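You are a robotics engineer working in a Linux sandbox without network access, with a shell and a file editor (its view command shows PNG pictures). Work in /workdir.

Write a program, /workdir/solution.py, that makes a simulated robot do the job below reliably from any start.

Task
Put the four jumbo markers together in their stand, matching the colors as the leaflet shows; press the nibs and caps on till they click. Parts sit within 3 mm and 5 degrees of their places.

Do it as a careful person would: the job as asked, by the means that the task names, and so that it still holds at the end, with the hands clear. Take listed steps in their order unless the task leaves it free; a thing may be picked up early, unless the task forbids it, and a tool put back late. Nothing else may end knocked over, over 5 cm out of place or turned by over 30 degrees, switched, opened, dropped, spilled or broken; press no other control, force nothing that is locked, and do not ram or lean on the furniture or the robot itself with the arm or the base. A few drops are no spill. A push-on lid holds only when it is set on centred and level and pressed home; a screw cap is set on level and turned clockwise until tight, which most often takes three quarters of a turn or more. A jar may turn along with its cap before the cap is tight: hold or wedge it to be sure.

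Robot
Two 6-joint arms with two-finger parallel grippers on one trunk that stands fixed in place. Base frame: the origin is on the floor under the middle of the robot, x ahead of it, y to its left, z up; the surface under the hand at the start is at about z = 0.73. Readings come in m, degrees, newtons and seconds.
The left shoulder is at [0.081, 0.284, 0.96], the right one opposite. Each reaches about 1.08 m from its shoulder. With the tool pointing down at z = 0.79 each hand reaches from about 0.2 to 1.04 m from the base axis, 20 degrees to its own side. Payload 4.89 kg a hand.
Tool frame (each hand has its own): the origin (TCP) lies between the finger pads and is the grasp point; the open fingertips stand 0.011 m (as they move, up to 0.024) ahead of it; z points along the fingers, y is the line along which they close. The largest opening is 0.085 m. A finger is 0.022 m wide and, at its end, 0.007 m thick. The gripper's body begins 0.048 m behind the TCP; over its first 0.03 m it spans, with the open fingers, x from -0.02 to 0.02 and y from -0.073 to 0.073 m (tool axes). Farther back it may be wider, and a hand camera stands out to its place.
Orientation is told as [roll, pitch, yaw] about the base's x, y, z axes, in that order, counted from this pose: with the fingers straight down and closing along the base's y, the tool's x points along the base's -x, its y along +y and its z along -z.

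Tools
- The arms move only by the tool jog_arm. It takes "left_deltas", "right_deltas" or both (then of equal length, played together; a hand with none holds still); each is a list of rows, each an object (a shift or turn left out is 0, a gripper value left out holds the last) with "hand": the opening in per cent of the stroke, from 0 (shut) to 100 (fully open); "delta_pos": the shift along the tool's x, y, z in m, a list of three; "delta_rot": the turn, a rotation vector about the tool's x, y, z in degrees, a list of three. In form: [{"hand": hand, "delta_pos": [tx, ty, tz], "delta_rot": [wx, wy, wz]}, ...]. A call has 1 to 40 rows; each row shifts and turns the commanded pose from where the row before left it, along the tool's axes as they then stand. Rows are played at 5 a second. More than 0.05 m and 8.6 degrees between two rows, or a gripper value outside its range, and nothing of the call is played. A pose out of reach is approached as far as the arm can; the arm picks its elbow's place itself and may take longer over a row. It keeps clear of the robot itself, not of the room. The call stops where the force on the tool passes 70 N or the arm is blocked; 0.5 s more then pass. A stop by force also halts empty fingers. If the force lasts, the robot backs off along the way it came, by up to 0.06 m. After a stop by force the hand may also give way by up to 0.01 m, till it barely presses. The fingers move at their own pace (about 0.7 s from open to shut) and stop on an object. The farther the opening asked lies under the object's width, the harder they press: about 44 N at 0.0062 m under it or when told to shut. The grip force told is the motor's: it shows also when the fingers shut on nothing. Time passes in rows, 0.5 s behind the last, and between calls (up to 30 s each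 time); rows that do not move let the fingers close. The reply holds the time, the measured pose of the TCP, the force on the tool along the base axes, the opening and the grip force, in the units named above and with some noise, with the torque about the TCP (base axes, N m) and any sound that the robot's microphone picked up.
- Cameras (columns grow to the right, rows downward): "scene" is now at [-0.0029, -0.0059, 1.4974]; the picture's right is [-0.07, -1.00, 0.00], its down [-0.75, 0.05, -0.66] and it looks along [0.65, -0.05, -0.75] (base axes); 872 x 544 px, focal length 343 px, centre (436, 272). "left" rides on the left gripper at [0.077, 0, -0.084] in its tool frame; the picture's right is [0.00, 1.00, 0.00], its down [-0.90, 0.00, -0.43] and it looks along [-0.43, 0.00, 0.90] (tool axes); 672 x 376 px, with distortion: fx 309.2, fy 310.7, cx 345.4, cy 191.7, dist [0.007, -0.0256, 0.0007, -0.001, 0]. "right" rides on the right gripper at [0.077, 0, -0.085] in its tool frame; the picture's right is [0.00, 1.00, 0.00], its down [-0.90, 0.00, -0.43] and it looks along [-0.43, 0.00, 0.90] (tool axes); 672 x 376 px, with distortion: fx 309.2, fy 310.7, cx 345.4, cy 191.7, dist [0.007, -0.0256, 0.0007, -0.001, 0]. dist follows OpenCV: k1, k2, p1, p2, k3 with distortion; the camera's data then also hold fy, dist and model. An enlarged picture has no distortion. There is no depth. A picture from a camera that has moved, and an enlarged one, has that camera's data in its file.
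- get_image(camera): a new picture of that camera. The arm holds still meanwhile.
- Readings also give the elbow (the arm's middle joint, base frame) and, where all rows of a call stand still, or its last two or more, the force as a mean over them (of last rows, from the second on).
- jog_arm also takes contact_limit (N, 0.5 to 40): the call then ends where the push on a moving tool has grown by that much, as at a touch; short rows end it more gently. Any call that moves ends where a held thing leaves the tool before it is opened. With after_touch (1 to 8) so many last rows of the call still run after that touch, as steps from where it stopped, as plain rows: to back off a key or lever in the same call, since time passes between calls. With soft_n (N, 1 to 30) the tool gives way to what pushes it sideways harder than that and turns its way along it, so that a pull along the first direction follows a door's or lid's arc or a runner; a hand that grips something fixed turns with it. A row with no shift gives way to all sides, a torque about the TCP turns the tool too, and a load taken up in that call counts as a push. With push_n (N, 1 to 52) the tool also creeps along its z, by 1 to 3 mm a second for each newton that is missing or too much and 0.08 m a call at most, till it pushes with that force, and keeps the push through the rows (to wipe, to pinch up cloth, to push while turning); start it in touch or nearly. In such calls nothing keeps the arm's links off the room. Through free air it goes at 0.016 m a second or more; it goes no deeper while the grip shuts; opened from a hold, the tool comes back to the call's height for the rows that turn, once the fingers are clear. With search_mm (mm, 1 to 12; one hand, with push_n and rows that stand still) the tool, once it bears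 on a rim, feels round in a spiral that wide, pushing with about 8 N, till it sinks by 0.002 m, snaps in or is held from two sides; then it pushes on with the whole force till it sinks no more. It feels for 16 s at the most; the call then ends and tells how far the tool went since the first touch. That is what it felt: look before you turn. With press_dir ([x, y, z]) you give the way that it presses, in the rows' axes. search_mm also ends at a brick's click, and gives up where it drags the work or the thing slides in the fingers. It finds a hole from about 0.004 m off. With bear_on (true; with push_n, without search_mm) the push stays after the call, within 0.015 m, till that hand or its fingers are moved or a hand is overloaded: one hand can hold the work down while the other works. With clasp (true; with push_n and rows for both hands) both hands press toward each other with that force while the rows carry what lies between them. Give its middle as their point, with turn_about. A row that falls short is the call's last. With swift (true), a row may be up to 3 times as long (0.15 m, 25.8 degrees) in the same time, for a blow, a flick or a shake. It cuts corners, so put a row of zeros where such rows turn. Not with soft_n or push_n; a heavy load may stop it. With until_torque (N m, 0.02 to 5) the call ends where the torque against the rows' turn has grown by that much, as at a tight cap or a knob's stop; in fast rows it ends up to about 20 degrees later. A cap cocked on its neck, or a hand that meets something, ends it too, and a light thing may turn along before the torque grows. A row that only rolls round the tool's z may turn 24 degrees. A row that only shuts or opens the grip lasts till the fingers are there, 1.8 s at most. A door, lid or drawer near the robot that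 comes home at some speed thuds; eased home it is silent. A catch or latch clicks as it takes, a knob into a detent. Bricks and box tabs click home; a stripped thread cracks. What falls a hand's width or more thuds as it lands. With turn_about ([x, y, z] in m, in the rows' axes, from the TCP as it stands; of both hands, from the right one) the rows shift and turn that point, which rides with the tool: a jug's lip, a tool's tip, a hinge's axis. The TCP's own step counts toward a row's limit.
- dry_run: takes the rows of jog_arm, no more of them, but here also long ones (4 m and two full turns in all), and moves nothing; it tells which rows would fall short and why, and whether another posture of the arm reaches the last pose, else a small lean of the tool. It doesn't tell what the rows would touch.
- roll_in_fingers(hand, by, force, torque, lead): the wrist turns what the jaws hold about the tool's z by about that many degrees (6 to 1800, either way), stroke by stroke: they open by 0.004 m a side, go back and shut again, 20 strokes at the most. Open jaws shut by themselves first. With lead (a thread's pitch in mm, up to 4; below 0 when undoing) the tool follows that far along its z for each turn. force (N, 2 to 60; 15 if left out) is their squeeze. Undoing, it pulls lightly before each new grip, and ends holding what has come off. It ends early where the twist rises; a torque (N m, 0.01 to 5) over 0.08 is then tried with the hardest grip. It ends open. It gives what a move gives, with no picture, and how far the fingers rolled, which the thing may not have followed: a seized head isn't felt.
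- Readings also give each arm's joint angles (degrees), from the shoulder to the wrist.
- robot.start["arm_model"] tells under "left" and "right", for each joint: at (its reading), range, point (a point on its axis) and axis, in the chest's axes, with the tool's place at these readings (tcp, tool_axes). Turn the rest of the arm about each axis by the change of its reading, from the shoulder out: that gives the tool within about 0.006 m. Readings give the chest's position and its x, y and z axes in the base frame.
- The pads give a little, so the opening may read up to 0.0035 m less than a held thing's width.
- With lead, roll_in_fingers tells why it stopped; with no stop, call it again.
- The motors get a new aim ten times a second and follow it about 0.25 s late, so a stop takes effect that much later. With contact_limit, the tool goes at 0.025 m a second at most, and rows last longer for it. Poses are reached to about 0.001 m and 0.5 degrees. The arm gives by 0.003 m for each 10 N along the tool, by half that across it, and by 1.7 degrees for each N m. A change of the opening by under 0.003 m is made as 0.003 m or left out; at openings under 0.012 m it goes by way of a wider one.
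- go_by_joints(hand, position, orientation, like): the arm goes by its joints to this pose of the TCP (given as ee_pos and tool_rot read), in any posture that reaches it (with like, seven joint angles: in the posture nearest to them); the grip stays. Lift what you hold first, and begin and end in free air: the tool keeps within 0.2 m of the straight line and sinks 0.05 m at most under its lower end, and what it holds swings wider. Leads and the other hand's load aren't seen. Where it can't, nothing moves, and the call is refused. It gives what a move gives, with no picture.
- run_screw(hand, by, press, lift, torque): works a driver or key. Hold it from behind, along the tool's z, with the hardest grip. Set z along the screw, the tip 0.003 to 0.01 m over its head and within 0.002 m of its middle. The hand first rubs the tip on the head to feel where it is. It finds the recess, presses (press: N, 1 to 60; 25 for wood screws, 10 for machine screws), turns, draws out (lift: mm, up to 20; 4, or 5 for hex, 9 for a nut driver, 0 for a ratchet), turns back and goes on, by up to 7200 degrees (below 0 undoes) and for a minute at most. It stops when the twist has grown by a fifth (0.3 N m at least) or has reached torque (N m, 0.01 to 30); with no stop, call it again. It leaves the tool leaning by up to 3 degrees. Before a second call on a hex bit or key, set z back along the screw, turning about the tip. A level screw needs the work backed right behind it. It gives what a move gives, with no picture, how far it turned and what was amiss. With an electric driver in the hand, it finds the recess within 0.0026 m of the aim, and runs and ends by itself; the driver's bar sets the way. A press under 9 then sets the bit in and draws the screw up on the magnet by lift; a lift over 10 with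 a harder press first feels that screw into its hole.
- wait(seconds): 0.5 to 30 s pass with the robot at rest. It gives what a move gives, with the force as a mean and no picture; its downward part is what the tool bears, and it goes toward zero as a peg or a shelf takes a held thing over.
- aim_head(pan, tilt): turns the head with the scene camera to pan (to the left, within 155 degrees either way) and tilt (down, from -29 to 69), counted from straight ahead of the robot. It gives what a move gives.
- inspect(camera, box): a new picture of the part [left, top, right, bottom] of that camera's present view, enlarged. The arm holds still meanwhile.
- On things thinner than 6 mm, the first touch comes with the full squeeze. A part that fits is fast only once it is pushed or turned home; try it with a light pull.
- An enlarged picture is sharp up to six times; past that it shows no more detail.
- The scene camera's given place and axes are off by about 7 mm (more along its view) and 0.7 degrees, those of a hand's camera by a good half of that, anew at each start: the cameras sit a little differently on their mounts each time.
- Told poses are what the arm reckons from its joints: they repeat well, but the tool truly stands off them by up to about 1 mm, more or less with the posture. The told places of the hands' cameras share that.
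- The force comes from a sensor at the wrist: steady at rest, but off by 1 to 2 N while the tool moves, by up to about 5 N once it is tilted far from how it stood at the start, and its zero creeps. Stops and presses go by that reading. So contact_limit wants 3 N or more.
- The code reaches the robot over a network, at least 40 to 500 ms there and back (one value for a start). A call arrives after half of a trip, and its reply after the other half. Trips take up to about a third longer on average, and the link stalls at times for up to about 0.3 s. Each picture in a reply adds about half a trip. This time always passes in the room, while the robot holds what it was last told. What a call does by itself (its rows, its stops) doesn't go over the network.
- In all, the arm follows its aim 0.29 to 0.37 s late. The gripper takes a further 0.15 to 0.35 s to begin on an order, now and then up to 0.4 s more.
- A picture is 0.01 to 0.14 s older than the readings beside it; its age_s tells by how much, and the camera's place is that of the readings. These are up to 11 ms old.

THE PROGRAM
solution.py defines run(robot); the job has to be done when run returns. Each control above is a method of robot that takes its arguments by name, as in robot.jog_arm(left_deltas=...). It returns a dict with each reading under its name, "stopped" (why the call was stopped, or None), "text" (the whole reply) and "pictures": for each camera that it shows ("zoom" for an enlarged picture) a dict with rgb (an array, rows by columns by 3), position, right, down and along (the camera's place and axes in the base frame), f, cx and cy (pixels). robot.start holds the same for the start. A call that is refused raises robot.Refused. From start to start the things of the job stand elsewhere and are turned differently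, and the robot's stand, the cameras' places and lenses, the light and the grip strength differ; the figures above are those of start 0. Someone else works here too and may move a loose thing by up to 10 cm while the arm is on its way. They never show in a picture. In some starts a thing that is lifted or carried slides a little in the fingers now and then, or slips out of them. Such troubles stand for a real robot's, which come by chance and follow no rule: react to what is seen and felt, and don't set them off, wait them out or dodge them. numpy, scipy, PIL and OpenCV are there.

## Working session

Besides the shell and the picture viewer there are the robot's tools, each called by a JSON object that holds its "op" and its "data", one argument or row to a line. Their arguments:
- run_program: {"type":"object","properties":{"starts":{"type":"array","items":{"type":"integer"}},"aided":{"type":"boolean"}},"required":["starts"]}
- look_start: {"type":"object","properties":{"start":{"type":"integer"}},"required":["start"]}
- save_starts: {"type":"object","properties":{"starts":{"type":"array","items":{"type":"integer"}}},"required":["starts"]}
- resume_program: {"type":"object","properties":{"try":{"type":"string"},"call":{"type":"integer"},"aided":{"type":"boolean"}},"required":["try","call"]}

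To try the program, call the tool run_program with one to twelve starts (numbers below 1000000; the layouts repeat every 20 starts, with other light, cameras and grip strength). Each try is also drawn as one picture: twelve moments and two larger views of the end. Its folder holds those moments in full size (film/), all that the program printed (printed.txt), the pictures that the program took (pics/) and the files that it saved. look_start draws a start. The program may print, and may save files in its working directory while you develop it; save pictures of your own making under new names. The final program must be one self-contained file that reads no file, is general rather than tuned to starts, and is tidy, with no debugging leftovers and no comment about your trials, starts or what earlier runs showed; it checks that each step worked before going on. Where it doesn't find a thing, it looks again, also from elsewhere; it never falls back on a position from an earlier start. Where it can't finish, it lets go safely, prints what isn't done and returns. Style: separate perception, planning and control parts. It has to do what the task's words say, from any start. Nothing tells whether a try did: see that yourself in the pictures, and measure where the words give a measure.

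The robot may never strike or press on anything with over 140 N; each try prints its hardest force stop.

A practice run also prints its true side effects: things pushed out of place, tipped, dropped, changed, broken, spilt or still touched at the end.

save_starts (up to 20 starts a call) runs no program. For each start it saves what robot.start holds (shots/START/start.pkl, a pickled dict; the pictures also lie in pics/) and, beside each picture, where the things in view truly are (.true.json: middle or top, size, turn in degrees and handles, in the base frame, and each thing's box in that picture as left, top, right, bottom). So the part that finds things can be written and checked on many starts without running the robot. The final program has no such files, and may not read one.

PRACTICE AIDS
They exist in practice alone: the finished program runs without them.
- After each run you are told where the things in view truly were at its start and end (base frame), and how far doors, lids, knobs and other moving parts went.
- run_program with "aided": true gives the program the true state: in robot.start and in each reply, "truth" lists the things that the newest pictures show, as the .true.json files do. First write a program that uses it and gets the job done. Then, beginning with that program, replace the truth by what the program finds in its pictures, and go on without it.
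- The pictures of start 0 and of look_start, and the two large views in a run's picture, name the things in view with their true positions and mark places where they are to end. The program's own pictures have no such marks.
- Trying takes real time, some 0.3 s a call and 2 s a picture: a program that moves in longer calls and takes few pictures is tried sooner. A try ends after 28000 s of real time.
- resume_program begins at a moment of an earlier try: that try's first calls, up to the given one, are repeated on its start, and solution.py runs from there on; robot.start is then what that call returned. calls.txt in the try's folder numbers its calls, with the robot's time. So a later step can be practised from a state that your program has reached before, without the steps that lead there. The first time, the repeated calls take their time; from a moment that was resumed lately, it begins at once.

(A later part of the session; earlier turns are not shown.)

```bash
cd /workdir; cat src/d_plan.py
```

```text
# ======================================================================================
# Planning
# ======================================================================================

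STROKE, TIP = 0.085, 0.011  # the widest opening, and half the width of a finger
TOOL_DOWN = np.diag([-1.0, 1.0, -1.0])
TRAVEL_ROOM, GRASP_ROOM = 12 * MM, 1.2 * MM
PLAYS = (14 * MM, 9 * MM, 5.5 * MM)  # how much wider than a part the fingers open, the roomiest first


class Board:
    """The board with its stand and racks, the clutter around it, and the parts last seen on it."""

    def __init__(self, frame, slots, heights):
        self.slots = slots
        self.place(frame)
        free = heights[..., None] <= np.arange(0, WALL + CELL, CELL)
        free[-1, :, 0] = False
        self.room = (ndimage.distance_transform_edt(free) - 0.5) * CELL
        self.covered = ndimage.binary_erosion(heights > 0, iterations=3, border_value=1)
        self.done = dict.fromkeys(COLOURS, 0)  # how many parts each marker has
        self.loose = {}  # (name, colour): Sighting

    def place(self, frame):
        self.frame, self.yaw = frame, azimuth(frame.axes[:, 0])
        self.markers = {colour: Pose(frame.to_world([0, y, 0]), UP) for colour, y in self.slots.items()}

    def level(self, height):
        return self.frame.origin[2] + height

    def floor(self, point, margin):
        """The level of what lies under this point, with everything grown by the margin."""
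        x, y, _ = self.frame.to_local(point)
        return next(box[4] for box in (STAND, *RACKS, MAT, TABLE)
                    if max(box[0] - x, x - box[1], box[2] - y, y - box[3]) < margin)

    def in_rack(self, pose):
        sunk = pose.foot[2] < self.level(RACK_LEVEL) - 0.01
        return pose.axis[2] > 0.95 and sunk and self.floor(pose.foot, 0) == RACK_LEVEL

    def cells(self, points):
        return np.clip((self.frame.to_local(points) - (*MAP_LOW, TABLE_LEVEL)) / CELL, 0, np.array(self.room.shape) - 1)

    def is_cluttered(self, point):
        row, column, _ = np.round(self.cells(point)).astype(int)
        return self.covered[row, column] or self.frame.to_local(point)[0] < MAP_LOW[0] - 0.07

    def still_loose(self, colour):
        return STEPS[self.done[colour]:]

    def marker_solids(self, without=()):
        return [(marker_pieces(self.done[colour]), pose) for colour, pose in self.markers.items() if colour not in without]

    def forget_around(self, point):
        self.loose = {key: part for key, part in self.loose.items() if np.linalg.norm(part.pose.foot - point) > 0.1}

    def hands_for(self, point):
        """The hands that may work at this point, the nearer first."""
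        y = self.frame.to_local(point)[1]
        return sorted((hand for hand, side in HANDS.items() if side * y > -0.12), key=lambda hand: -HANDS[hand] * y)


class Obstacles:
    """Everything on the table as boxes, cylinders and the clutter map, but for the things left out.

    The map is coarse: unless `strict`, it holds for the hand's body but not for the fingertips.
    """

    def __init__(self, board, without=(), strict=False):
        self.board, self.strict = board, strict
        grown = np.array([-1, 1, -1, 1, 0]) * MM
        boxes = np.array([TABLE] + [grown + box for box in (MAT, STAND, *RACKS)])
        self.low = np.column_stack([boxes[:, [0, 2]], np.full(len(boxes), -1.0)])
        self.high = boxes[:, [1, 3, 4]]
        peg = [(True, [(0, PEG_RADIUS / MM), (PEG_HEIGHT / MM, PEG_RADIUS / MM)])]
        solids = [(peg, Pose(board.frame.to_world([PEG_X, y, MAT_LEVEL]), UP)) for y in ROW]
        solids += [(KINDS[part.name].pieces, part.pose) for key, part in board.loose.items() if key not in without]
        solids += board.marker_solids(without)
        rods = [(pose.at((c[0][0] + c[-1][0]) / 2 * MM), pose.axis, (c[-1][0] - c[0][0]) / 2 * MM,
                 (max(r for _, r in c) + 1) * MM) for pieces, pose in solids for _, c in pieces]
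        self.middles, self.axes, self.halves, self.radii = map(np.array, zip(*rods))

    def clearance(self, centres, radii):
        """The least gap between these spheres and anything else."""
        local = self.board.frame.to_local(centres)[:, None]
        out = np.maximum(self.low - local, local - self.high)
        boxes = np.linalg.norm(np.maximum(out, 0), axis=2) + np.minimum(out.max(axis=2), 0)
        along = centres @ self.axes.T - (self.middles * self.axes).sum(axis=1)
        squares = (centres ** 2).sum(axis=1)[:, None] - 2 * centres @ self.middles.T + (self.middles ** 2).sum(axis=1)
        across = np.sqrt(np.maximum(squares - along ** 2, 0)) - self.radii
        along = np.abs(along) - self.halves
        rods = np.hypot(np.maximum(across, 0), np.maximum(along, 0)) + np.minimum(np.maximum(across, along), 0)
        clutter = ndimage.map_coordinates(self.board.room, self.board.cells(centres).T, order=1, mode="nearest")
        clutter[radii < 0.008] += 0 if self.strict else 2 * CELL
        return (np.min([boxes.min(axis=1), rods.min(axis=1), clutter], axis=0) - radii).min()


def tool_axes(yaw, tilt=0.0, roll=0.0):
    """Fingers down, then tilted (above 0 the camera's side goes down) and turned about the vertical."""
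    return turn("ZYX", [yaw, -tilt, roll]) @ TOOL_DOWN


def tool_angles(axes):
    return Rotation.from_matrix(axes @ TOOL_DOWN).as_euler("ZYX", degrees=True) * (1, -1, 1)


def tip_reach(opening):
    """How far the fingertips stand ahead of the TCP: they swing forward as they close."""
    return np.sqrt(0.0575 ** 2 - (opening / 2 - 0.0057) ** 2) - 0.033


def finger_points(opening):
    """Points on the surface of each finger, in the tool's frame."""
    outline = [(0, 0), (0, 3.7), (0, 7.5), (5, 0), (5, 11), (10, 0), (10, 13.5), (16, 0), (16, 14), (23, 0),
               (23, 15), (30, 0), (30, 15.5), (37, 0), (37, 17)]  # mm back from the tip and out from the pad
    return np.array([[(x, side * (opening / 2 + out * MM), tip_reach(opening) - back * MM)
                      for x in np.linspace(-TIP, TIP, 4) for back, out in outline] for side in (1, -1)])


def hand_spheres(opening, load=None):
    """The gripper, and the (kind, pose) that it holds, as rows of x, y, z, radius in the tool's frame."""
    tip, inner = tip_reach(opening), opening / 2
    spheres = [(*point, 0) for point in finger_points(opening).reshape(-1, 3)]
    spheres += [(x, side * (inner + 0.018), tip - back, 0.015) for side in (1, -1)
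                for x in (-0.007, 0.007) for back in (0.05, 0.062)]
    spheres += [(0, side * 0.045, z, 0.022) for side in (1, -1) for z in (-0.06, -0.08)]
    spheres += [(0, 0, z, 0.044) for z in (-0.09, -0.115, -0.14, -0.17, -0.2)]
    spheres += [(0.083, 0, -0.096, 0.024), (0.055, 0, -0.115, 0.022), (-0.04, 0, -0.097, 0.032), (-0.04, 0, -0.123, 0.032)]
    if load:
        kind, pose = load
        spheres += [(*pose.at(h), kind.radius) for h in np.linspace(0.5 * kind.radius, kind.length - kind.radius, 6)]
    return np.array(spheres, float)


def arm_posture(hand, tool):
    """The yaw that the arm's joints add up to, and its links as spheres; None where it can't get there."""
    side, pointing = HANDS[hand], tool.axes[:, 2]
    base, wrist = np.array([0.06, 0.42 * side, 0.96]), tool.origin - 0.242 * pointing
    radius = np.linalg.norm((wrist - base)[:2])
    if radius < 0.17:
        return None
    yaw = azimuth(wrist - base) + side * np.degrees(np.arcsin(0.134 / radius))
    outward = side * heading(yaw + 90)
    link = unit(np.cross(pointing, heading(yaw + 90)))
    knuckle = wrist - 0.1 * link
    forearm = knuckle + 0.134 * outward
    span = np.linalg.norm(forearm - base)
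    twist = np.degrees(np.arctan2(-link @ tool.axes[:, 1], -link @ tool.axes[:, 0]))
    if not 0.14 < span < 0.805 or abs(twist) > 172 or (forearm - base) @ heading(yaw) < 0.04:
        return None
    along = (span ** 2 + 0.425 ** 2 - 0.392 ** 2) / (2 * span)
    way = (forearm - base) / span
    elbow = base + along * way + np.sqrt(0.425 ** 2 - along ** 2) * np.cross(way, heading(yaw + 90))
    centres = [wrist, wrist - 0.025 * pointing, knuckle, (knuckle + forearm) / 2, *np.linspace(forearm, elbow, 6)]
    return yaw + twist, np.column_stack([centres, np.full(len(centres), 0.066)])


def clearance(hand, tool, spheres, obstacles):
    """The least gap between the arm with its hand and anything else; far below 0 if out of reach."""
    posture = arm_posture(hand, tool)
    if posture is None:
        return -1.0
    centres = np.concatenate([tool.to_world(spheres[:, :3]), posture[1][:, :3]])
    return obstacles.clearance(centres, np.concatenate([spheres[:, 3], posture[1][:, 3]]))


def line(hand, start, goal, step, swing):
    """Frames from just after start to goal; a wide turn goes the way round that the wrist allows."""
    first, last = (np.array([*tool.origin, *tool_angles(tool.axes)]) for tool in (start, goal))
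    change, postures = last - first, [arm_posture(hand, tool) for tool in (start, goal)]
    joints = postures[1][0] - postures[0][0] if all(postures) and abs(wrap(change[3])) > 10 else 0.0
    change[3] = joints + wrap(change[3] - joints)
    count = int(np.ceil(max(np.linalg.norm(change[:3]) / step, np.linalg.norm(change[3:]) / swing, 1)))
    return [Frame(x[:3], tool_axes(*x[3:])) for x in np.linspace(first, first + change, count + 1)[1:]]


def is_clear(hand, start, corners, spheres, obstacles):
    """Whether the way through these corners keeps its distance, as far as its two ends allow."""
    tight = [clearance(hand, tool, spheres, obstacles) for tool in (start, corners[-1])]
    for a, b in zip([start] + corners, corners):
        for tool in line(hand, a, b, 0.015, 6):
            allowed = [gap + 0.15 * np.linalg.norm(tool.origin - end.origin)
                       for gap, end in zip(tight, (start, corners[-1]))]
            if clearance(hand, tool, spheres, obstacles) < min(TRAVEL_ROOM, *allowed) - MM:
                return False
    return tight[1] > 0


def routes(hand, start, goal, spheres, obstacles):
    """Free ways from start to goal as lists of corners: straight, or up, across and down."""
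    def over(tool, z, upright):
        return Frame(np.array([*tool.origin[:2], z]), tool_axes(tool_angles(tool.axes)[0]) if upright else tool.axes)

    low, high = sorted([start.origin[2], goal.origin[2]])
    ways = [[goal]]
    for rise, upright in itertools.product((0, 0.03, 0.06, 0.1, 0.15, 0.22), (False, True)):
        corners = [over(tool, high + rise, upright) for tool in (start, goal) if high + rise - tool.origin[2] > 0.005]
        ways += [corners + [goal]] if corners and (rise or not upright) else []
    return (way for way in ways if is_clear(hand, start, way, spheres, obstacles))


@dataclass
class Grasp:
    """A way to take a part, told relative to the part so that it can follow a better measurement."""
    kind: Kind
    width: float  # of the part between the pads
    play: float  # how much wider the fingers open
    height: float  # of the point on the part's axis that the pads take
    depth: float  # how far below that point they reach
    yaw: float  # from the part's own azimuth; for a standing part, from the base's x
    tilt: float = 0.0
    roll: float = 0.0
    aside: float = 0.0  # level, across the line along which the fingers close

    @property
    def opening(self):
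        return self.width + self.play

    def tool(self, pose):
        standing = abs(pose.axis[2]) > 0.9
        yaw = self.yaw + (0 if standing else azimuth(pose.axis))
        lowest = np.array([TIP * np.clip(self.tilt / 20, -1, 1), 0, tip_reach(self.width)])
        axes, beside = tool_axes(yaw, self.tilt, self.roll), np.array([self.aside, 0, self.depth])
        return Frame(pose.at(self.height) - axes @ (lowest + beside @ tool_axes(0, self.tilt)), axes)

    def ready(self, pose):
        """Where the hand waits above the part."""
        above = max(pose.foot[2], pose.at(self.kind.length)[2]) - pose.at(self.height)[2]
        return self.tool(pose).shifted(UP * max(0.045, above + 0.03))

    def held(self, pose, tool):
        """The part's pose in the tool's frame, once the pads have centred it."""
        pose = pose.moved_by(tool.inverse())
        axis = unit(pose.axis * ((0, 1, 0) if abs(pose.axis[1]) > 0.7 else (1, 0, 1)))
        return Pose(pose.at(self.height) * (1, 0, 1) - self.height * axis, axis)

    def is_free(self, hand, pose, obstacles):
        tool, spheres = self.tool(pose), hand_spheres(self.opening)
        return all(clearance(hand, tool.shifted(UP * rise), spheres, obstacles) > GRASP_ROOM
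                   for rise in (0, 0.005, 0.012, 0.02, 0.03, 0.045))


def direct_grasps(kind, pose, board):
    """Grasps from which the part can be set upright on its marker, the best first."""
    width, lean = 2 * kind.radius, angle_between(pose.axis, UP)
    if pose.axis[2] > 0.9:
        return [Grasp(kind, width, play, max(kind.grip, 0.014), 0.01, board.yaw + yaw)
                for play in PLAYS for yaw in (0, 30, -30, 60, -60, 90, -90)]
    return [Grasp(kind, width, play, kind.grip, kind.radius - 2 * MM, yaw, hold - lean)
            for play in PLAYS for yaw in (0, 6, -6) for hold in (45, 55, 35, 62) if abs(hold - lean) < 60]


def other_grasps(kind, pose, board):
    """Grasps that only serve to lay the part down where there is more room, the best first."""
    width, depth = 2 * kind.radius, kind.radius - 2 * MM
    if abs(pose.axis[2]) > 0.9:
        return [Grasp(kind, width, play, kind.length / 2, 0.008, board.yaw + yaw, tilt)
                for play in PLAYS for tilt in (-55, 35) for yaw in range(-120, 121, 30)]
    spots = [(width, np.interp(share, (0, 1), kind.widest)) for share in (0.5, 0.25, 0.75, 0, 1)]
    spots += [(2 * NECK_RADIUS, NECK[0] + 0.012)] if kind is KINDS["nib"] else []
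    sides = [Grasp(kind, across, play, height, depth - abs(roll) / 57 * (across + play + 0.012) / 2, yaw, tilt, roll)
             for rolls in ((0,), (7, -7), (13, -13)) for across, height in spots for play in PLAYS
             for tilt in (0, -25, 25, -45) for roll in rolls for yaw in (0, 180)]
    ends = [Grasp(kind, kind.length, play, kind.length / 2, depth, yaw, tilt, aside=aside * MM)
            for tilt in (0, -12, 12, -25, 25, -45) for play in PLAYS for yaw in (90, -90)
            for aside in np.array([0, 4, -4]) + np.clip(0.45 * tilt, -9, 9)
            if kind.length + play < STROKE]
    return [grasp for grasp in sides + ends if grasp.depth > MM]


def tool_for(held, goal, yaw):
    """The tool frame that brings a part held so (in the tool's frame) to the goal pose."""
    in_hand = np.degrees(np.arctan2(-held.axis[0], -held.axis[2]))
    wanted = np.degrees(np.arctan2(goal.axis @ heading(yaw), goal.axis[2]))
    axes = tool_axes(yaw, wrap(in_hand - wanted) if abs(held.axis[1]) < 0.7 else 0)
    axes = Rotation.align_vectors([goal.axis], [axes @ held.axis])[0].as_matrix() @ axes
    return Frame(goal.foot - axes @ held.foot, axes)


def seating_yaws(hand, kind, held, colour, board):
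    """The yaws with which a part held so can be brought down on its marker."""
    obstacles, spheres = Obstacles(board, [colour]), hand_spheres(2 * kind.radius + PLAYS[0])
    for yaw in board.yaw - HANDS[hand] * np.array([0, 20, -20, 40, -40, 60]):
        tool = tool_for(held, Pose(board.markers[colour].at(kind.seat), UP), yaw)
        if all(clearance(hand, tool.shifted(UP * rise), spheres, obstacles) > 3 * MM for rise in (0, 0.04, 0.1)):
            yield yaw


def lay_downs(hand, grasp, held, board):
    """Tool frames that lay a held part on a free spot of the mat, where it can be taken anew."""
    kind, obstacles, spheres = grasp.kind, Obstacles(board), hand_spheres(grasp.opening)
    for y, way in itertools.product((0.22, 0.15, 0.29, 0.08, 0.0), (0, -45, 45, -90, 90)):
        axis = heading(board.yaw + way)
        middle = board.frame.to_world([-0.125, y * HANDS[hand], MAT_LEVEL + kind.radius])
        pose = Pose(middle - axis * kind.length / 2, axis)
        spine = pose.at(np.linspace(0, kind.length, 8)[:, None]) + 0.012 * UP
        if obstacles.clearance(spine, np.zeros(8)) < kind.radius + 0.011:
            continue
        if not direct_grasps(kind, pose, board)[0].is_free(hand, pose, obstacles):
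            continue
        for rise, yaw in itertools.product((0, 3 * MM, 6 * MM), (0, 180)):
            tool = tool_for(held, pose, azimuth(axis) + yaw).shifted(UP * rise)
            if angle_between(tool.axes[:, 2], -UP) < 62 and clearance(hand, tool, spheres, obstacles) > 0:
                yield tool
                break


def pick_plans(part, board, strict=True):
    """(hand, grasp, whether it leads straight to the marker) for a loose part, the best first."""
    kind, obstacles = KINDS[part.name], Obstacles(board, [(part.name, part.colour)], strict)
    for grasps in (direct_grasps, other_grasps):
        for hand, grasp in itertools.product(board.hands_for(part.pose.at(kind.grip)), grasps(kind, part.pose, board)):
            if grasp.is_free(hand, part.pose, obstacles):
                held = grasp.held(part.pose, grasp.tool(part.pose))
                direct = grasps is direct_grasps
                onward = seating_yaws(hand, kind, held, part.colour, board) if direct else lay_downs(hand, grasp, held, board)
                if next(onward, None) is not None:
                    yield hand, grasp, direct


@dataclass
class Roll:
    """Rolling a part away from what it lies against, with the fingertips bearing on its top."""
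    kind: Kind
    side: int  # 1 to the left of its axis, -1 to the right
    distance: float
    yaw: float  # from the part's own azimuth

    @property
    def opening(self):
        return max(np.ptp(self.kind.widest) - 0.035, 0)

    def way(self, pose):
        return heading(azimuth(pose.axis) + 90 * self.side)

    def strokes(self, pose):
        """(tool, shift) for each stroke. The part goes half as far as the tips, and makes room for a longer one."""
        way, axes, gone = self.way(pose), tool_axes(azimuth(pose.axis) + self.yaw), 0.0
        top = pose.at(np.mean(self.kind.widest)) + (self.kind.radius + tip_reach(self.opening)) * UP
        while gone < self.distance - MM:
            behind = min(self.kind.radius + gone, 2 * TIP) - 1.5 * MM
            advance = min(behind - 1.5 * MM, self.distance - gone)
            yield Frame(top + (gone + TIP - behind) * way, axes), 2 * advance * way
            gone += advance


def roll_plans(part, board):
    """(hand, roll) that bring a lying part to where it can be taken, toward its more open side first."""
    kind, pose, key = KINDS[part.name], part.pose, (part.name, part.colour)
    spine, left = pose.at(np.linspace(*kind.widest, 8)[:, None]), heading(azimuth(pose.axis) + 90)
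    strict, obstacles = Obstacles(board, [key], strict=True), Obstacles(board, [key])
    sides = sorted((1, -1), key=lambda side: -strict.clearance(spine + 0.01 * side * left + 0.01 * UP, np.zeros(8)))
    for side in sides if abs(pose.axis[2]) < 0.1 else ():
        for distance in np.arange(0.004, 0.041, 0.004):
            shift = side * distance * left
            if abs(obstacles.clearance(spine + shift, np.zeros(8)) - kind.radius) > 3 * MM:
                break  # it would meet something, or drop off an edge
            if next(pick_plans(Sighting(*key, Pose(pose.foot + shift, pose.axis), 0), board), None):
                for hand, yaw in itertools.product(board.hands_for(pose.foot), (90, -90)):
                    roll = Roll(kind, side, distance + 2 * MM, yaw)
                    tools = [tool.shifted(share * stroke) for tool, stroke in roll.strokes(pose) for share in (0, 1)]
                    if all(clearance(hand, tool, hand_spheres(roll.opening), obstacles) > -2 * MM for tool in tools):
                        yield hand, roll


def press_yaws(hand, point, opening, colour, board):
    """The yaws with which the fingertips can bear down on this point of a marker."""
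    obstacles, spheres = Obstacles(board, [colour]), hand_spheres(opening)
    for yaw in board.yaw - HANDS[hand] * np.array([0, 30, -30, 60, 90]):
        tool = Frame(point + UP * tip_reach(opening), tool_axes(yaw))
        if all(clearance(hand, tool.shifted(UP * rise), spheres, obstacles) > 3 * MM for rise in (-0.008, 0.04)):
            yield yaw


def sight_line(towards, elevation):
    return heading(towards) * np.cos(np.radians(elevation)) + UP * np.sin(np.radians(elevation))


def is_framed(points, half_width):
    """Whether a hand's camera has these points (in its frame) in a wide enough view, clear of the open fingers."""
    right, down = (points[:, :2] / np.maximum(points[:, 2:], 0.01)).T
    centred = abs(right.mean()) < min(0.6, 1 - half_width) and 0.56 * half_width - 0.58 < down.mean() < 0.25
    return centred and np.all((np.abs(down) < 0.55) & ((down < 0.12) | (np.abs(right) < 0.27)))


def viewpoints(hand, now, mount, points, ways, distance, width, obstacles):
    """Tool frames from which the hand's camera sees so wide a patch around the points, from one of these directions."""
    spheres, yaw, middle = hand_spheres(STROKE), tool_angles(now.axes)[0], points.mean(axis=0)
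    for way in ways:
        if obstacles.clearance(middle + way * np.linspace(0.004, distance, 40)[:, None], np.zeros(40)) < 4 * MM:
            continue
        options, eye = [], middle + distance * way
        for angles in itertools.product(obstacles.board.yaw + np.arange(-120, 121, 15), range(-45, 46, 15)):
            axes = tool_axes(*angles)
            camera = Frame(eye, axes @ mount.axes)
            if is_framed(camera.to_local(points), width / distance / 2):
                effort = abs(angles[0] - yaw) + 0.5 * abs(angles[0]) + abs(angles[1]) + 60 * (1 + way @ camera.axes[:, 2])
                options.append((effort, Frame(eye - axes @ mount.origin, axes)))
        for _, tool in sorted(options, key=lambda option: option[0])[:12]:
            if clearance(hand, tool, spheres, obstacles) > TRAVEL_ROOM:
                yield tool
```

```bash
cd /workdir; cat src/e_control.py
```

```text
# ======================================================================================
# Control
# ======================================================================================

GIVE_DOWN, GIVE_ASIDE = 0.35 * MM, 0.15 * MM  # how far the tool yields to a newton
ROWS_PER_CALL, STILL = 40, [{}, {}]
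TOUCH = 4.5  # N


class Setback(Exception):
    """A step didn't go as planned."""


class NoWay(Setback):
    """The arm can't get to a place; it hasn't moved."""


def crop(picture, middle, width):
    """A box within the picture and of its shape, about so many pixels wide around the middle."""
    size = np.array(picture["rgb"].shape[1::-1])
    half = size / 2 * np.clip(width / size[0], 1 / 6, 0.98)
    middle = np.clip(middle, half, size - half)
    return np.concatenate([middle - half, middle + half]).astype(int).tolist()


class Link:
    """The robot, with its latest readings and a count of the clicks that it has heard."""

    def __init__(self, robot):
        self.robot, self.readings, self.clicks = robot, robot.start, 0

    def call(self, control, **arguments):
        try:
            reply = getattr(self.robot, control)(**arguments)
        except self.robot.Refused as refusal:
            raise Setback(f"{control} was refused: {refusal}") from refusal
        if "left_ee_pos" in reply:
            self.readings = reply
        self.clicks += len(re.findall("heard:.*(?:snap|click)", reply["text"]))
        return reply

    def scene(self, middle=None, width=None):
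        """The head camera's view, or the part of it around a pixel, enlarged."""
        if middle is None:
            picture = self.call("get_image", camera="scene")["pictures"]["scene"]
        else:
            box = crop(self.robot.start["pictures"]["scene"], middle, width)
            picture = self.call("inspect", camera="scene", box=box)["pictures"]["zoom"]
        return View(picture, camera_frame(picture))


@dataclass
class Load:
    """A part in the fingers."""
    part: Sighting  # as it lay before
    grasp: Grasp
    held: Pose  # in the tool's frame


class Arm:
    """One arm with its gripper and camera."""

    def __init__(self, link, hand):
        self.link, self.hand, self.load = link, hand, None
        self.offset = np.zeros(3)  # makes its told positions agree with those of the other arm
        self.lens = link.robot.start["pictures"][hand]
        self.mount = self.tool.inverse().then(camera_frame(self.lens))

    def reading(self, name):
        return np.array(self.link.readings[f"{self.hand}_{name}"], float)

    @property
    def tool(self):
        return Frame(self.reading("ee_pos") + self.offset, turn("xyz", self.reading("tool_rot")) @ TOOL_DOWN)

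    @property
    def width(self):
        return float(self.reading("width"))

    @property
    def force(self):
        return self.reading("ft_force")

    def sunk(self, point):
        """How far the held part's foot is below this point."""
        return point[2] - self.load.held.moved_by(self.tool).foot[2]

    def spheres(self):
        return hand_spheres(min(self.width, STROKE), self.load and (self.load.grasp.kind, self.load.held))

    def rows(self, corners, step, swing, pause=STILL):
        rows, last = [], self.tool
        for corner in corners:
            for tool in line(self.hand, last, corner, step, swing):
                change, last = last.inverse().then(tool), tool
                rows.append({"delta_pos": change.origin.tolist(),
                             "delta_rot": Rotation.from_matrix(change.axes).as_rotvec(degrees=True).tolist()})
            rows += pause
        return rows

    def jog(self, rows, **options):
        """Play the rows; tells whether a touch that the options allow for has ended them."""
        for first in range(0, len(rows), ROWS_PER_CALL):
            deltas = {f"{self.hand}_deltas": rows[first:first + ROWS_PER_CALL]}
            stopped = self.link.call("jog_arm", **deltas, **options)["stopped"]
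            if self.load and self.width < self.load.grasp.width - 4.5 * MM:
                self.load = None
                raise Setback("it slipped out of the fingers")
            if stopped and not options:
                raise Setback(stopped)
            if stopped:
                return True
        return False

    def move(self, *corners, step=0.045):
        self.jog(self.rows(corners, step, 7.5))

    def settle(self, goal):
        """Move to the goal, and take out what is left of the way."""
        for _ in range(3):
            self.move(goal, step=0.02)
            error = self.tool.inverse().then(goal)
            if np.linalg.norm(error.origin) < 0.35 * MM and Rotation.from_matrix(error.axes).magnitude() < 0.005:
                break

    def travel(self, goals, obstacles, onward=np.zeros(3)):
        """Go to the first of these goals that has a free way and lets the hand shift onward; gives that goal."""
        for goal in goals:
            for corners in itertools.islice(routes(self.hand, self.tool, goal, self.spheres(), obstacles), 3):
                deltas = {f"{self.hand}_deltas": self.rows(corners + [goal.shifted(onward)], 0.1, 20, pause=[])}
                if "short" not in self.link.call("dry_run", **deltas)["text"]:
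                    self.move(*corners)
                    return goal
        raise NoWay("the arm has no free way there")

    def shift(self, way, step=0.02, **options):
        count = max(int(np.ceil(np.linalg.norm(way) / step)), 1)
        return self.jog([{"delta_pos": (way @ self.tool.axes / count).tolist()}] * count + STILL, **options)

    def lower(self, goal, step=3 * MM):
        """Creep to the goal; tells whether the hand touched something on the way."""
        return self.jog(self.rows([goal], step, 2), contact_limit=TOUCH)

    def open(self, opening):
        if self.load or abs(self.width - opening) > 1.5 * MM:
            self.load = None
            self.jog([{"hand": float(np.clip(100 * opening / STROKE, 0, 100))}])

    def shut(self):
        self.jog([{"hand": 0}])

    def relief(self, anchor, rest):
        """The sideways step that keeps the tool over the anchor and yields to what pushes it aside."""
        return 0.5 * (anchor - self.tool.origin + GIVE_ASIDE * (self.force - rest)) * (1, 1, 0)

    def feed(self, depth, most, rest):
        """Go down by `depth`, but only until something clicks or the push has grown to `most`."""
        clicks, anchor, free = self.link.clicks, self.tool.origin, (self.force - rest)[2] < 2
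        bottom = anchor[2] - depth
        for _ in range(25):
            push, left = (self.force - rest)[2], self.tool.origin[2] - bottom
            if push > most or left < 0.4 * MM or self.link.clicks > clicks:
                break
            if free and left > 3 * MM:
                self.shift(self.relief(self.tool.origin, rest) - left * UP, 2 * MM, contact_limit=TOUCH)
                anchor, free = self.tool.origin, False
            else:
                step = np.clip((most - push) * GIVE_DOWN, MM, 2.5 * MM)
                self.shift(self.relief(anchor, rest) - step * UP)
                free = (self.force - rest)[2] < 2 and self.tool.origin[2] - bottom < left - step / 2

    def ease(self, rest):
        """Take the push off again."""
        anchor = self.tool.origin
        for _ in range(8):
            push = (self.force - rest)[2]
            if push < 2.5:
                break
            self.shift(self.relief(anchor, rest) + min(push * GIVE_DOWN, 4 * MM) * UP)

    def wrench(self):
        """The force on the tool and the torque about it, as a mean of a few readings at rest."""
        readings = []
        for _ in range(3):
            self.link.call("wait", seconds=0.5)
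            readings.append([self.force, self.reading("torque")])
        return np.mean(readings, axis=0)

    def touch_point(self, rest, level):
        """Where on this level the tool bears, going by how its wrench has changed."""
        force, torque = self.wrench() - rest
        force[2], drop = max(force[2], 1), level - self.tool.origin[2]
        return self.tool.origin + (np.cross(UP, torque) + drop * force) / force[2]

    def look(self, target, width):
        """An enlarged view, about so wide at the target, with the fingers left aside."""
        tool, lens = self.tool, self.lens
        camera = tool.then(self.mount)
        local = camera.to_local(target)
        box = crop(lens, (lens["cx"], lens["cy"]) + lens["f"] * local[:2] / local[2], lens["f"] * width / local[2])
        picture = self.link.call("inspect", camera=self.hand, box=box)["pictures"]["zoom"]
        return View(picture, camera).without(hulls=tool.to_world(finger_points(min(self.width, STROKE))))
```

```bash
cd /workdir; cat src/f_job.py
```

```text
# ======================================================================================
# The job
# ======================================================================================

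ROUNDS = 6  # tries at each part
HEAD_AIMS = ((0, 50), (15, 50), (-15, 50), (0, 62), (0, 38))
RING_VIEWS = ((70, 0, 0.27), (0, 30, 0.24), (-70, 0, 0.27), (0, -30, 0.22), (0, 0, 0.18), (35, 20, 0.3), (-35, -15, 0.3))
SEARCH_SPOTS = ((-0.01, 0.25), (-0.1, 0.08), (0.13, 0.33), (-0.08, 0.48), (0.1, 0.1), (0.18, 0.5))  # x, y on the hand's side
LINE_UPS, TOUCHES, NUDGE = 3, 5, 0.7 * MM  # for a part that catches on a rim
HOLD_PUSH, TOP_PUSH, LIGHT_PUSH = 16, 55, 8  # N
ENTERED, SEATED = 3 * MM, 2 * MM  # how far past the rim, and how near its seat, a part has to be


class Job:
    def __init__(self, robot):
        self.link = Link(robot)
        self.arms = {hand: Arm(self.link, hand) for hand in HANDS}
        self.board, self.arm = None, None  # the arm at work; the other one is parked
        self.home = set()  # the parts that were seen in their seats
        self.misses = collections.Counter()  # how often each part escaped a grasp

    def work(self):
        self.find_board()
        for hand in HANDS:
            self.use(hand)
            self.calibrate()
            with contextlib.suppress(Setback):
                self.survey(SEARCH_SPOTS[0])
        for name in STEPS:
            for attempt, colour in itertools.product(range(ROUNDS), self.order(name)):
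                if (name, colour) not in self.home and self.is_due(name, colour):
                    try:
                        self.assemble(name, colour, attempt)
                    except Setback as setback:
                        print(f"{colour} {name}: {setback}")
                        self.let_go()
                        if (name, colour) in self.board.loose:
                            self.board.forget_around(self.board.loose[name, colour].pose.foot)

    def order(self, name):
        """The colours, those whose parts lie on the side of the arm at work first."""
        def far(colour):
            part = self.board.loose.get((name, colour))
            return part is None or self.board.hands_for(part.pose.foot)[0] != self.arm.hand
        return sorted(COLOURS, key=far)

    def is_due(self, name, colour):
        return all((earlier, colour) in self.home for earlier in STEPS[:STEPS.index(name)])

    def undone(self):
        return [f"{colour} {name}" for name in STEPS for colour in COLOURS if (name, colour) not in self.home]

    # ---- Getting to know the table

    def find_board(self):
        for hand, arm in self.arms.items():
            arm.move(Frame(np.array([0.36, 0.33 * HANDS[hand], 1.2]), TOOL_DOWN))
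        for pan, tilt in HEAD_AIMS:
            view = self.link.scene()
            for stand, slots in map(stand_from_rings, itertools.islice(find_rings(view, TABLE_HINT - TABLE_LEVEL), 4)):
                close = self.link.scene(view.project(stand.origin), 0.36 * view.scale(stand.origin))
                if len(ring_outlines(close, stand)) > 1:
                    self.board = Board(stand, slots, clutter_heights(view, stand))
                    return
            self.link.call("aim_head", pan=pan, tilt=tilt)
        raise Setback("the stand wasn't found")

    def park(self, arm):
        spot = self.board.frame.to_world([0, 0.36 * HANDS[arm.hand], 0])
        if np.linalg.norm(arm.tool.origin[1:] - (spot[1], 1.2)) > 0.02:
            arm.travel([Frame(np.array([x, spot[1], 1.2]), TOOL_DOWN) for x in (0.36, 0.42)], Obstacles(self.board))

    def use(self, hand):
        """Put this arm to work, with the other one out of its way."""
        for arm in self.arms.values():
            if arm.hand != hand:
                self.park(arm)
        self.arm = self.arms[hand]

    def calibrate(self):
        """Measure the camera's mount and the stand's place by looking at the rings from several sides."""
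        arm, board, sightings = self.arm, self.board, []
        for yaw, tilt, distance in RING_VIEWS:
            axes = tool_axes(board.yaw + yaw * HANDS[arm.hand], tilt)
            eye = arm.mount.origin + distance * arm.mount.axes @ unit(np.array([0, -0.1, 1]))
            with contextlib.suppress(Setback):
                arm.travel([Frame(board.frame.origin - axes @ eye, axes)], Obstacles(board))
                view = arm.look(board.frame.origin, 0.42 if yaw else 0.28)
                outlines = ring_outlines(view, board.frame)
                sightings += [(arm.tool, view, outlines)] if len(outlines) > 2 else []
            if len(sightings) >= 4:
                mount, stand, error = calibrate(sightings, arm.mount, board.frame, board.slots)
                if error < 0.4 * MM:
                    break
        else:
            raise Setback(f"the {arm.hand} hand's camera couldn't be checked on the stand")
        arm.mount = mount
        if arm.hand == next(iter(HANDS)):
            board.place(stand)
        else:
            arm.offset = board.frame.origin - stand.origin

    def view_from(self, points, ways, distance, width, without=()):
        """Look at the points from the first of these directions that the arm can take."""
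        arm, board = self.arm, self.board
        goals = viewpoints(arm.hand, arm.tool, arm.mount, points, ways, distance, width, Obstacles(board, without))
        arm.travel(goals, Obstacles(board))
        arm.open(STROKE)
        return arm.look(points.mean(axis=0), width)

    def note_parts(self, view):
        """Update the loose parts from this view, and give those that it shows by name and colour."""
        board = self.board
        cut_off = [(KINDS[part.name].pieces, part.pose) for part in board.loose.values() if not in_full_view(view, part)]
        clear = view.without(board.marker_solids() + cut_off)
        seen = {(part.name, colour): part for colour in COLOURS for part in find_parts(clear, colour, board)
                if in_full_view(view, part)}
        for key, part in list(seen.items()):
            if key in board.loose and part.share < min(0.7, board.loose[key].share):
                continue
            board.loose = {other: known for other, known in board.loose.items()
                           if known.colour != part.colour or other in seen or not clash(view, known, part)}
            board.loose[key] = part
        return seen

    def survey(self, spot):
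        board = self.board
        target = board.frame.to_world([(spot[0], spot[1] * HANDS[self.arm.hand], 0.09)])
        ways = [sight_line(board.yaw + 180, elevation) for elevation in (84, 75, 65)]
        return self.note_parts(self.view_from(target, ways, 0.33, 0.52))

    def search(self, key):
        """Look over the table until the part is found, on the side of the arm at work first."""
        hands = sorted(HANDS, key=lambda hand: hand != self.arm.hand)
        for spots, hand in itertools.product((SEARCH_SPOTS[:2], SEARCH_SPOTS[2:]), hands):
            self.use(hand)
            for spot in spots:
                with contextlib.suppress(Setback):
                    if key in self.survey(spot) and self.board.loose[key].share > 0.7:
                        return
        if key not in self.board.loose:
            raise Setback("it is nowhere to be seen")

    def locate(self, name, colour):
        """The part's sighting, measured well enough to plan a grasp."""
        key, kind, board = (name, colour), KINDS[name], self.board
        if key not in board.loose:
            self.search(key)
        part = board.loose[key]
        if board.in_rack(part.pose):
            return part
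        self.use(board.hands_for(part.pose.foot)[0])
        ends, views = part.pose.at(np.array([[-0.015], [kind.length + 0.015]])) + 0.005 * UP, []
        for end in (0, 180):
            ways = [sight_line(azimuth(part.pose.axis) + end + aside, elevation)
                    for elevation in (42, 52, 62, 75) for aside in (15, -15, 35, -35)]
            views.append(self.view_from(ends, ways, 0.2, 0.1 + kind.length, [key]))
        found = [seen[key] for seen in map(self.note_parts, views) if key in seen]
        part = orient([view.without(board.marker_solids()) for view in views], found or [part], board)
        if part.share < 0.55:
            board.loose.pop(key, None)
            raise Setback("it isn't where it was seen before")
        board.loose[key] = part
        return part

    # ---- Taking and laying down

    def fetch(self, name, colour):
        """Take a part in a hold that suits its marker, first moving it into the open if need be."""
        for _ in range(4):
            part = self.locate(name, colour)
            plan = None if self.misses[name, colour] % 3 == 2 else self.approach(part, strict=True)
            if not plan and self.roll_out(part):
                self.misses[name, colour] = 0
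                continue
            plan = plan or self.approach(part, strict=False)
            if not plan:
                raise Setback("the fingers have no room to take it")
            grasp, direct = plan
            self.pick(part, grasp)
            if direct:
                return
            self.lay_down()
        raise Setback("it couldn't be brought into the open")

    def approach(self, part, strict):
        """Bring a hand over the part; gives its grasp, and whether that leads straight to the marker."""
        plans = pick_plans(part, self.board, strict)
        tried = list(itertools.islice(plans, 4 * self.misses[part.name, part.colour]))
        for hand, grasp, direct in itertools.chain(plans, tried[::-1]):
            self.use(hand)
            self.arm.open(grasp.opening)
            ready = grasp.ready(part.pose)
            with contextlib.suppress(NoWay):
                self.arm.travel([ready], Obstacles(self.board), grasp.tool(part.pose).origin - ready.origin)
                return grasp, direct
        return None

    def sight_again(self, part):
        """From above the part: measure it once more."""
        kind, key = KINDS[part.name], (part.name, part.colour)
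        view = self.arm.look(part.pose.at(0.6 * kind.length), 0.06 + kind.length)
        now = refine([view.without(self.board.marker_solids())], part, self.board)
        if now.share < 0.5 or np.linalg.norm(now.pose.at(kind.grip) - part.pose.at(kind.grip)) > 8 * MM:
            del self.board.loose[key]
            raise Setback("it isn't where it was seen before")
        self.board.loose[key] = now
        return now

    def roll_out(self, part):
        """Roll a part away from what it lies against; tells whether there was a way to do so."""
        for hand, roll in roll_plans(part, self.board):
            self.use(hand)
            arm, (tool, _) = self.arm, next(roll.strokes(part.pose))
            try:
                arm.travel([tool.shifted(0.05 * UP)], Obstacles(self.board), -0.05 * UP)
            except NoWay:
                continue
            arm.open(roll.opening)
            part = self.sight_again(part)
            for tool, shift in roll.strokes(part.pose):
                arm.settle(tool.shifted(5 * MM * UP))
                if not arm.lower(tool.shifted(-3 * MM * UP), MM) or arm.tool.origin[2] > tool.origin[2] + 2 * MM:
                    break
                arm.shift(shift, 2 * MM)
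                arm.shift(7 * MM * UP, MM)
                part.pose = Pose(part.pose.foot + shift / 2, part.pose.axis)
            arm.shift(0.05 * UP)
            return True
        return False

    def pick(self, part, grasp):
        """From above the part: take it and lift it."""
        arm, board, key = self.arm, self.board, (part.name, part.colour)
        part = self.sight_again(part)
        goal, ready = grasp.tool(part.pose), grasp.ready(part.pose)
        arm.settle(ready.shifted(-0.015 * UP))
        self.misses[key] += 1
        if arm.lower(goal) and arm.tool.origin[2] > goal.origin[2] + 2 * MM:
            raise Setback("the fingers met something on the way down")
        arm.shut()
        if not -3.5 * MM < arm.width - grasp.width < 2.5 * MM:
            arm.open(grasp.opening)
            raise Setback("the fingers didn't close on it as they should")
        arm.load = Load(board.loose.pop(key), grasp, grasp.held(part.pose, arm.tool))
        self.misses[key] -= 1
        arm.move(ready, step=0.015)

    def lay_down(self):
        """Lay the held part on a free spot of the mat, or else put it back where it was."""
        arm, board, load = self.arm, self.board, self.arm.load
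        back = tool_for(load.held, load.part.pose, tool_angles(load.grasp.tool(load.part.pose).axes)[0])
        spots = itertools.chain(lay_downs(arm.hand, load.grasp, load.held, board), [back])
        above = arm.travel((spot.shifted(0.045 * UP) for spot in spots), Obstacles(board))
        arm.settle(above.shifted(-0.012 * UP))
        self.set_down(0.034)

    def set_down(self, depth):
        """Lower the held part until it rests, by `depth` at the most, and let go of it."""
        arm, load, rest = self.arm, self.arm.load, self.arm.force
        arm.feed(depth, TOUCH, rest)
        arm.ease(rest)
        part = Sighting(load.part.name, load.part.colour, load.held.moved_by(arm.tool), 0.5)
        self.board.loose[part.name, part.colour] = part
        arm.open(load.grasp.opening)
        arm.shift(0.05 * UP)

    def let_go(self):
        """After a setback: get the hand clear, and put down what it still holds."""
        arm = self.arm
        with contextlib.suppress(Setback):
            arm.shift(0.04 * UP, 5 * MM, contact_limit=2 * TOUCH)
        for put_down in (self.lay_down, lambda: self.set_down(arm.tool.origin[2] - self.board.level(TABLE_LEVEL))):
            with contextlib.suppress(Setback):
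                if arm.load:
                    put_down()

    # ---- Putting together

    def assemble(self, name, colour, attempt):
        """Get one part into its place, and check that it is there."""
        kind, clicks = KINDS[name], self.link.clicks
        proud = self.inspect_marker(name, colour) if attempt else None
        if proud is None:
            self.fetch(name, colour)
            clicks = self.link.clicks
            self.insert(kind, colour, STEPS.index(name))
            proud = self.inspect_marker(name, colour)
        if proud is None:
            raise Setback("it isn't on its marker")
        if self.link.clicks == clicks if kind.clicks else proud > SEATED:
            self.press_home(name, colour, proud)
            proud = self.inspect_marker(name, colour)
        if proud is None or proud > SEATED:
            raise Setback("it hasn't gone home")
        if kind.clicks and self.link.clicks == clicks and (attempt == 0 or proud > SEATED / 3):
            raise Setback("it hasn't clicked")
        self.home.add((name, colour))

    def line_up(self, kind, colour, step):
        """Hold the part over its marker and measure both; gives the tool's yaw there."""
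        arm, board, load = self.arm, self.board, self.arm.load
        marker, top = board.markers[colour], board.markers[colour].at(marker_top(step))
        aside = 0.025 if abs(load.held.axis[0]) < 0.4 else 0.0  # lets the camera see past an upright hand's load
        goal = arm.travel((tool_for(load.held, Pose(top + 0.055 * UP + aside * heading(yaw), UP), yaw)
                           for yaw in seating_yaws(arm.hand, kind, load.held, colour, board)), Obstacles(board))
        yaw = tool_angles(goal.axes)[0]
        high = arm.look(top + 0.05 * UP + aside / 2 * heading(yaw), 0.26)
        load.held, share = pose_in_hand(high.without([(marker_pieces(step), marker)]), arm.tool, colour, kind, load.held)
        if share < 0.45:
            raise Setback("it can't be made out in the fingers")
        views = [high.without([(kind.pieces, load.held.moved_by(arm.tool))])]
        arm.move(tool_for(load.held, Pose(top + 0.015 * UP + aside * heading(yaw), UP), yaw), step=0.02)
        views.append(arm.look(top, 0.18).without([(kind.pieces, load.held.moved_by(arm.tool))]))
        marker, share = marker_pose(views, colour, step, marker)
        if share < 0.45:
            raise Setback("its marker can't be made out")
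        board.markers[colour] = marker
        return yaw

    def insert(self, kind, colour, step):
        """Bring the held part down into or onto its marker, and let go of it there."""
        arm, board = self.arm, self.board
        clear, depth = marker_top(step) - kind.mouth, kind.mouth - kind.seat - kind.release
        for _ in range(LINE_UPS):
            yaw = self.line_up(kind, colour, step)
            mouth = board.markers[colour].at(kind.mouth)
            arm.settle(tool_for(arm.load.held, Pose(mouth + (clear + 3 * MM) * UP, UP), yaw))
            rest = arm.wrench()
            if self.enter(kind, mouth, yaw, rest):
                spare = 0 if kind.release else 1.5 * MM
                arm.feed(depth + spare - arm.sunk(mouth), HOLD_PUSH if kind.clicks else LIGHT_PUSH, rest[0])
                arm.ease(rest[0])
                if arm.sunk(mouth) > depth - 0.015:
                    board.done[colour] = step + 1
                    arm.open(2 * kind.radius + PLAYS[1])
                    arm.shift((max(kind.length - kind.grip, 0.02) + 0.03) * UP)
                    return
            arm.shift((arm.sunk(mouth) + clear + 0.02) * UP, 5 * MM)
        raise Setback("it catches on its marker")

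    def enter(self, kind, mouth, yaw, rest):
        """Lower the held part past the rim; where it lands on that, lift it and try again nearer the middle."""
        arm = self.arm
        for _ in range(TOUCHES):
            arm.feed(ENTERED + 1.5 * MM - arm.sunk(mouth), LIGHT_PUSH, rest[0])
            if abs(arm.sunk(mouth)) > ENTERED:  # it is in, or it has landed on something above the rim
                return arm.sunk(mouth) > 0
            foot = arm.load.held.moved_by(arm.tool).foot
            rim = unit(arm.touch_point(rest, foot[2]) - foot)
            arm.ease(rest[0])
            mouth = mouth + (NUDGE if kind.clicks else -NUDGE) * rim  # a sleeve goes toward the touch, a rod away
            arm.shift(2.5 * MM * UP)
            arm.settle(tool_for(arm.load.held, Pose(np.array([*mouth[:2], foot[2] + 2.5 * MM]), UP), yaw))
        return False

    def inspect_marker(self, name, colour):
        """How far the part stands proud of its seat, or None if it isn't on its marker."""
        board, step = self.board, STEPS.index(name)
        top, views = marker_top(step + 1), []
        ends = board.markers[colour].at(np.array([[-0.012], [top + 0.016]]))
        for side in (1, -1):
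            ways = [sight_line(board.yaw + 180 + side * aside, elevation) for elevation in (38, 48) for aside in (32, 20, 8)]
            views.append(self.view_from(ends, ways, 0.2, 0.08 + 1.5 * top, [colour]))
        board.markers[colour], proud = seating(views, colour, name, board.markers[colour])
        board.done[colour] = step + (proud is not None)
        return proud

    def press_home(self, name, colour, proud):
        """Press on the part from above: on a nib's shoulder with the neck between the fingertips, else on its top."""
        arm, board, kind = self.arm, self.board, KINDS[name]
        width, height = (2 * NECK_RADIUS, NECK[0]) if name == "nib" else (0.0, kind.length)
        point, opening = board.markers[colour].at(kind.seat + proud + height), width and width + 6 * MM
        arm.open(opening)
        goal = arm.travel((Frame(point + UP * (tip_reach(width) + 0.04), tool_axes(yaw))
                           for yaw in press_yaws(arm.hand, point, opening, colour, board)), Obstacles(board))
        arm.settle(goal.shifted(-0.012 * UP))
        rest = arm.force
        arm.lower(goal.shifted(-0.038 * UP))
        if width:
            arm.shut()
        arm.feed(max(proud, 0) + 7 * MM, TOP_PUSH if kind.clicks else LIGHT_PUSH, rest)
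        arm.ease(rest)
        if width:
            arm.open(opening)
        arm.shift(0.045 * UP)

    def finish(self):
        """Leave the hands empty and clear of the table."""
        if self.arm:
            if self.arm.load:
                self.let_go()
            with contextlib.suppress(Setback):
                self.park(self.arm)


def run(robot):
    job = Job(robot)
    try:
        job.work()
    except Setback as setback:
        print(f"Stopped: {setback}")
    finally:
        job.finish()
    undone = job.undone()
    print(f"Not done: {', '.join(undone)}." if undone else "All four markers are put together.")
```

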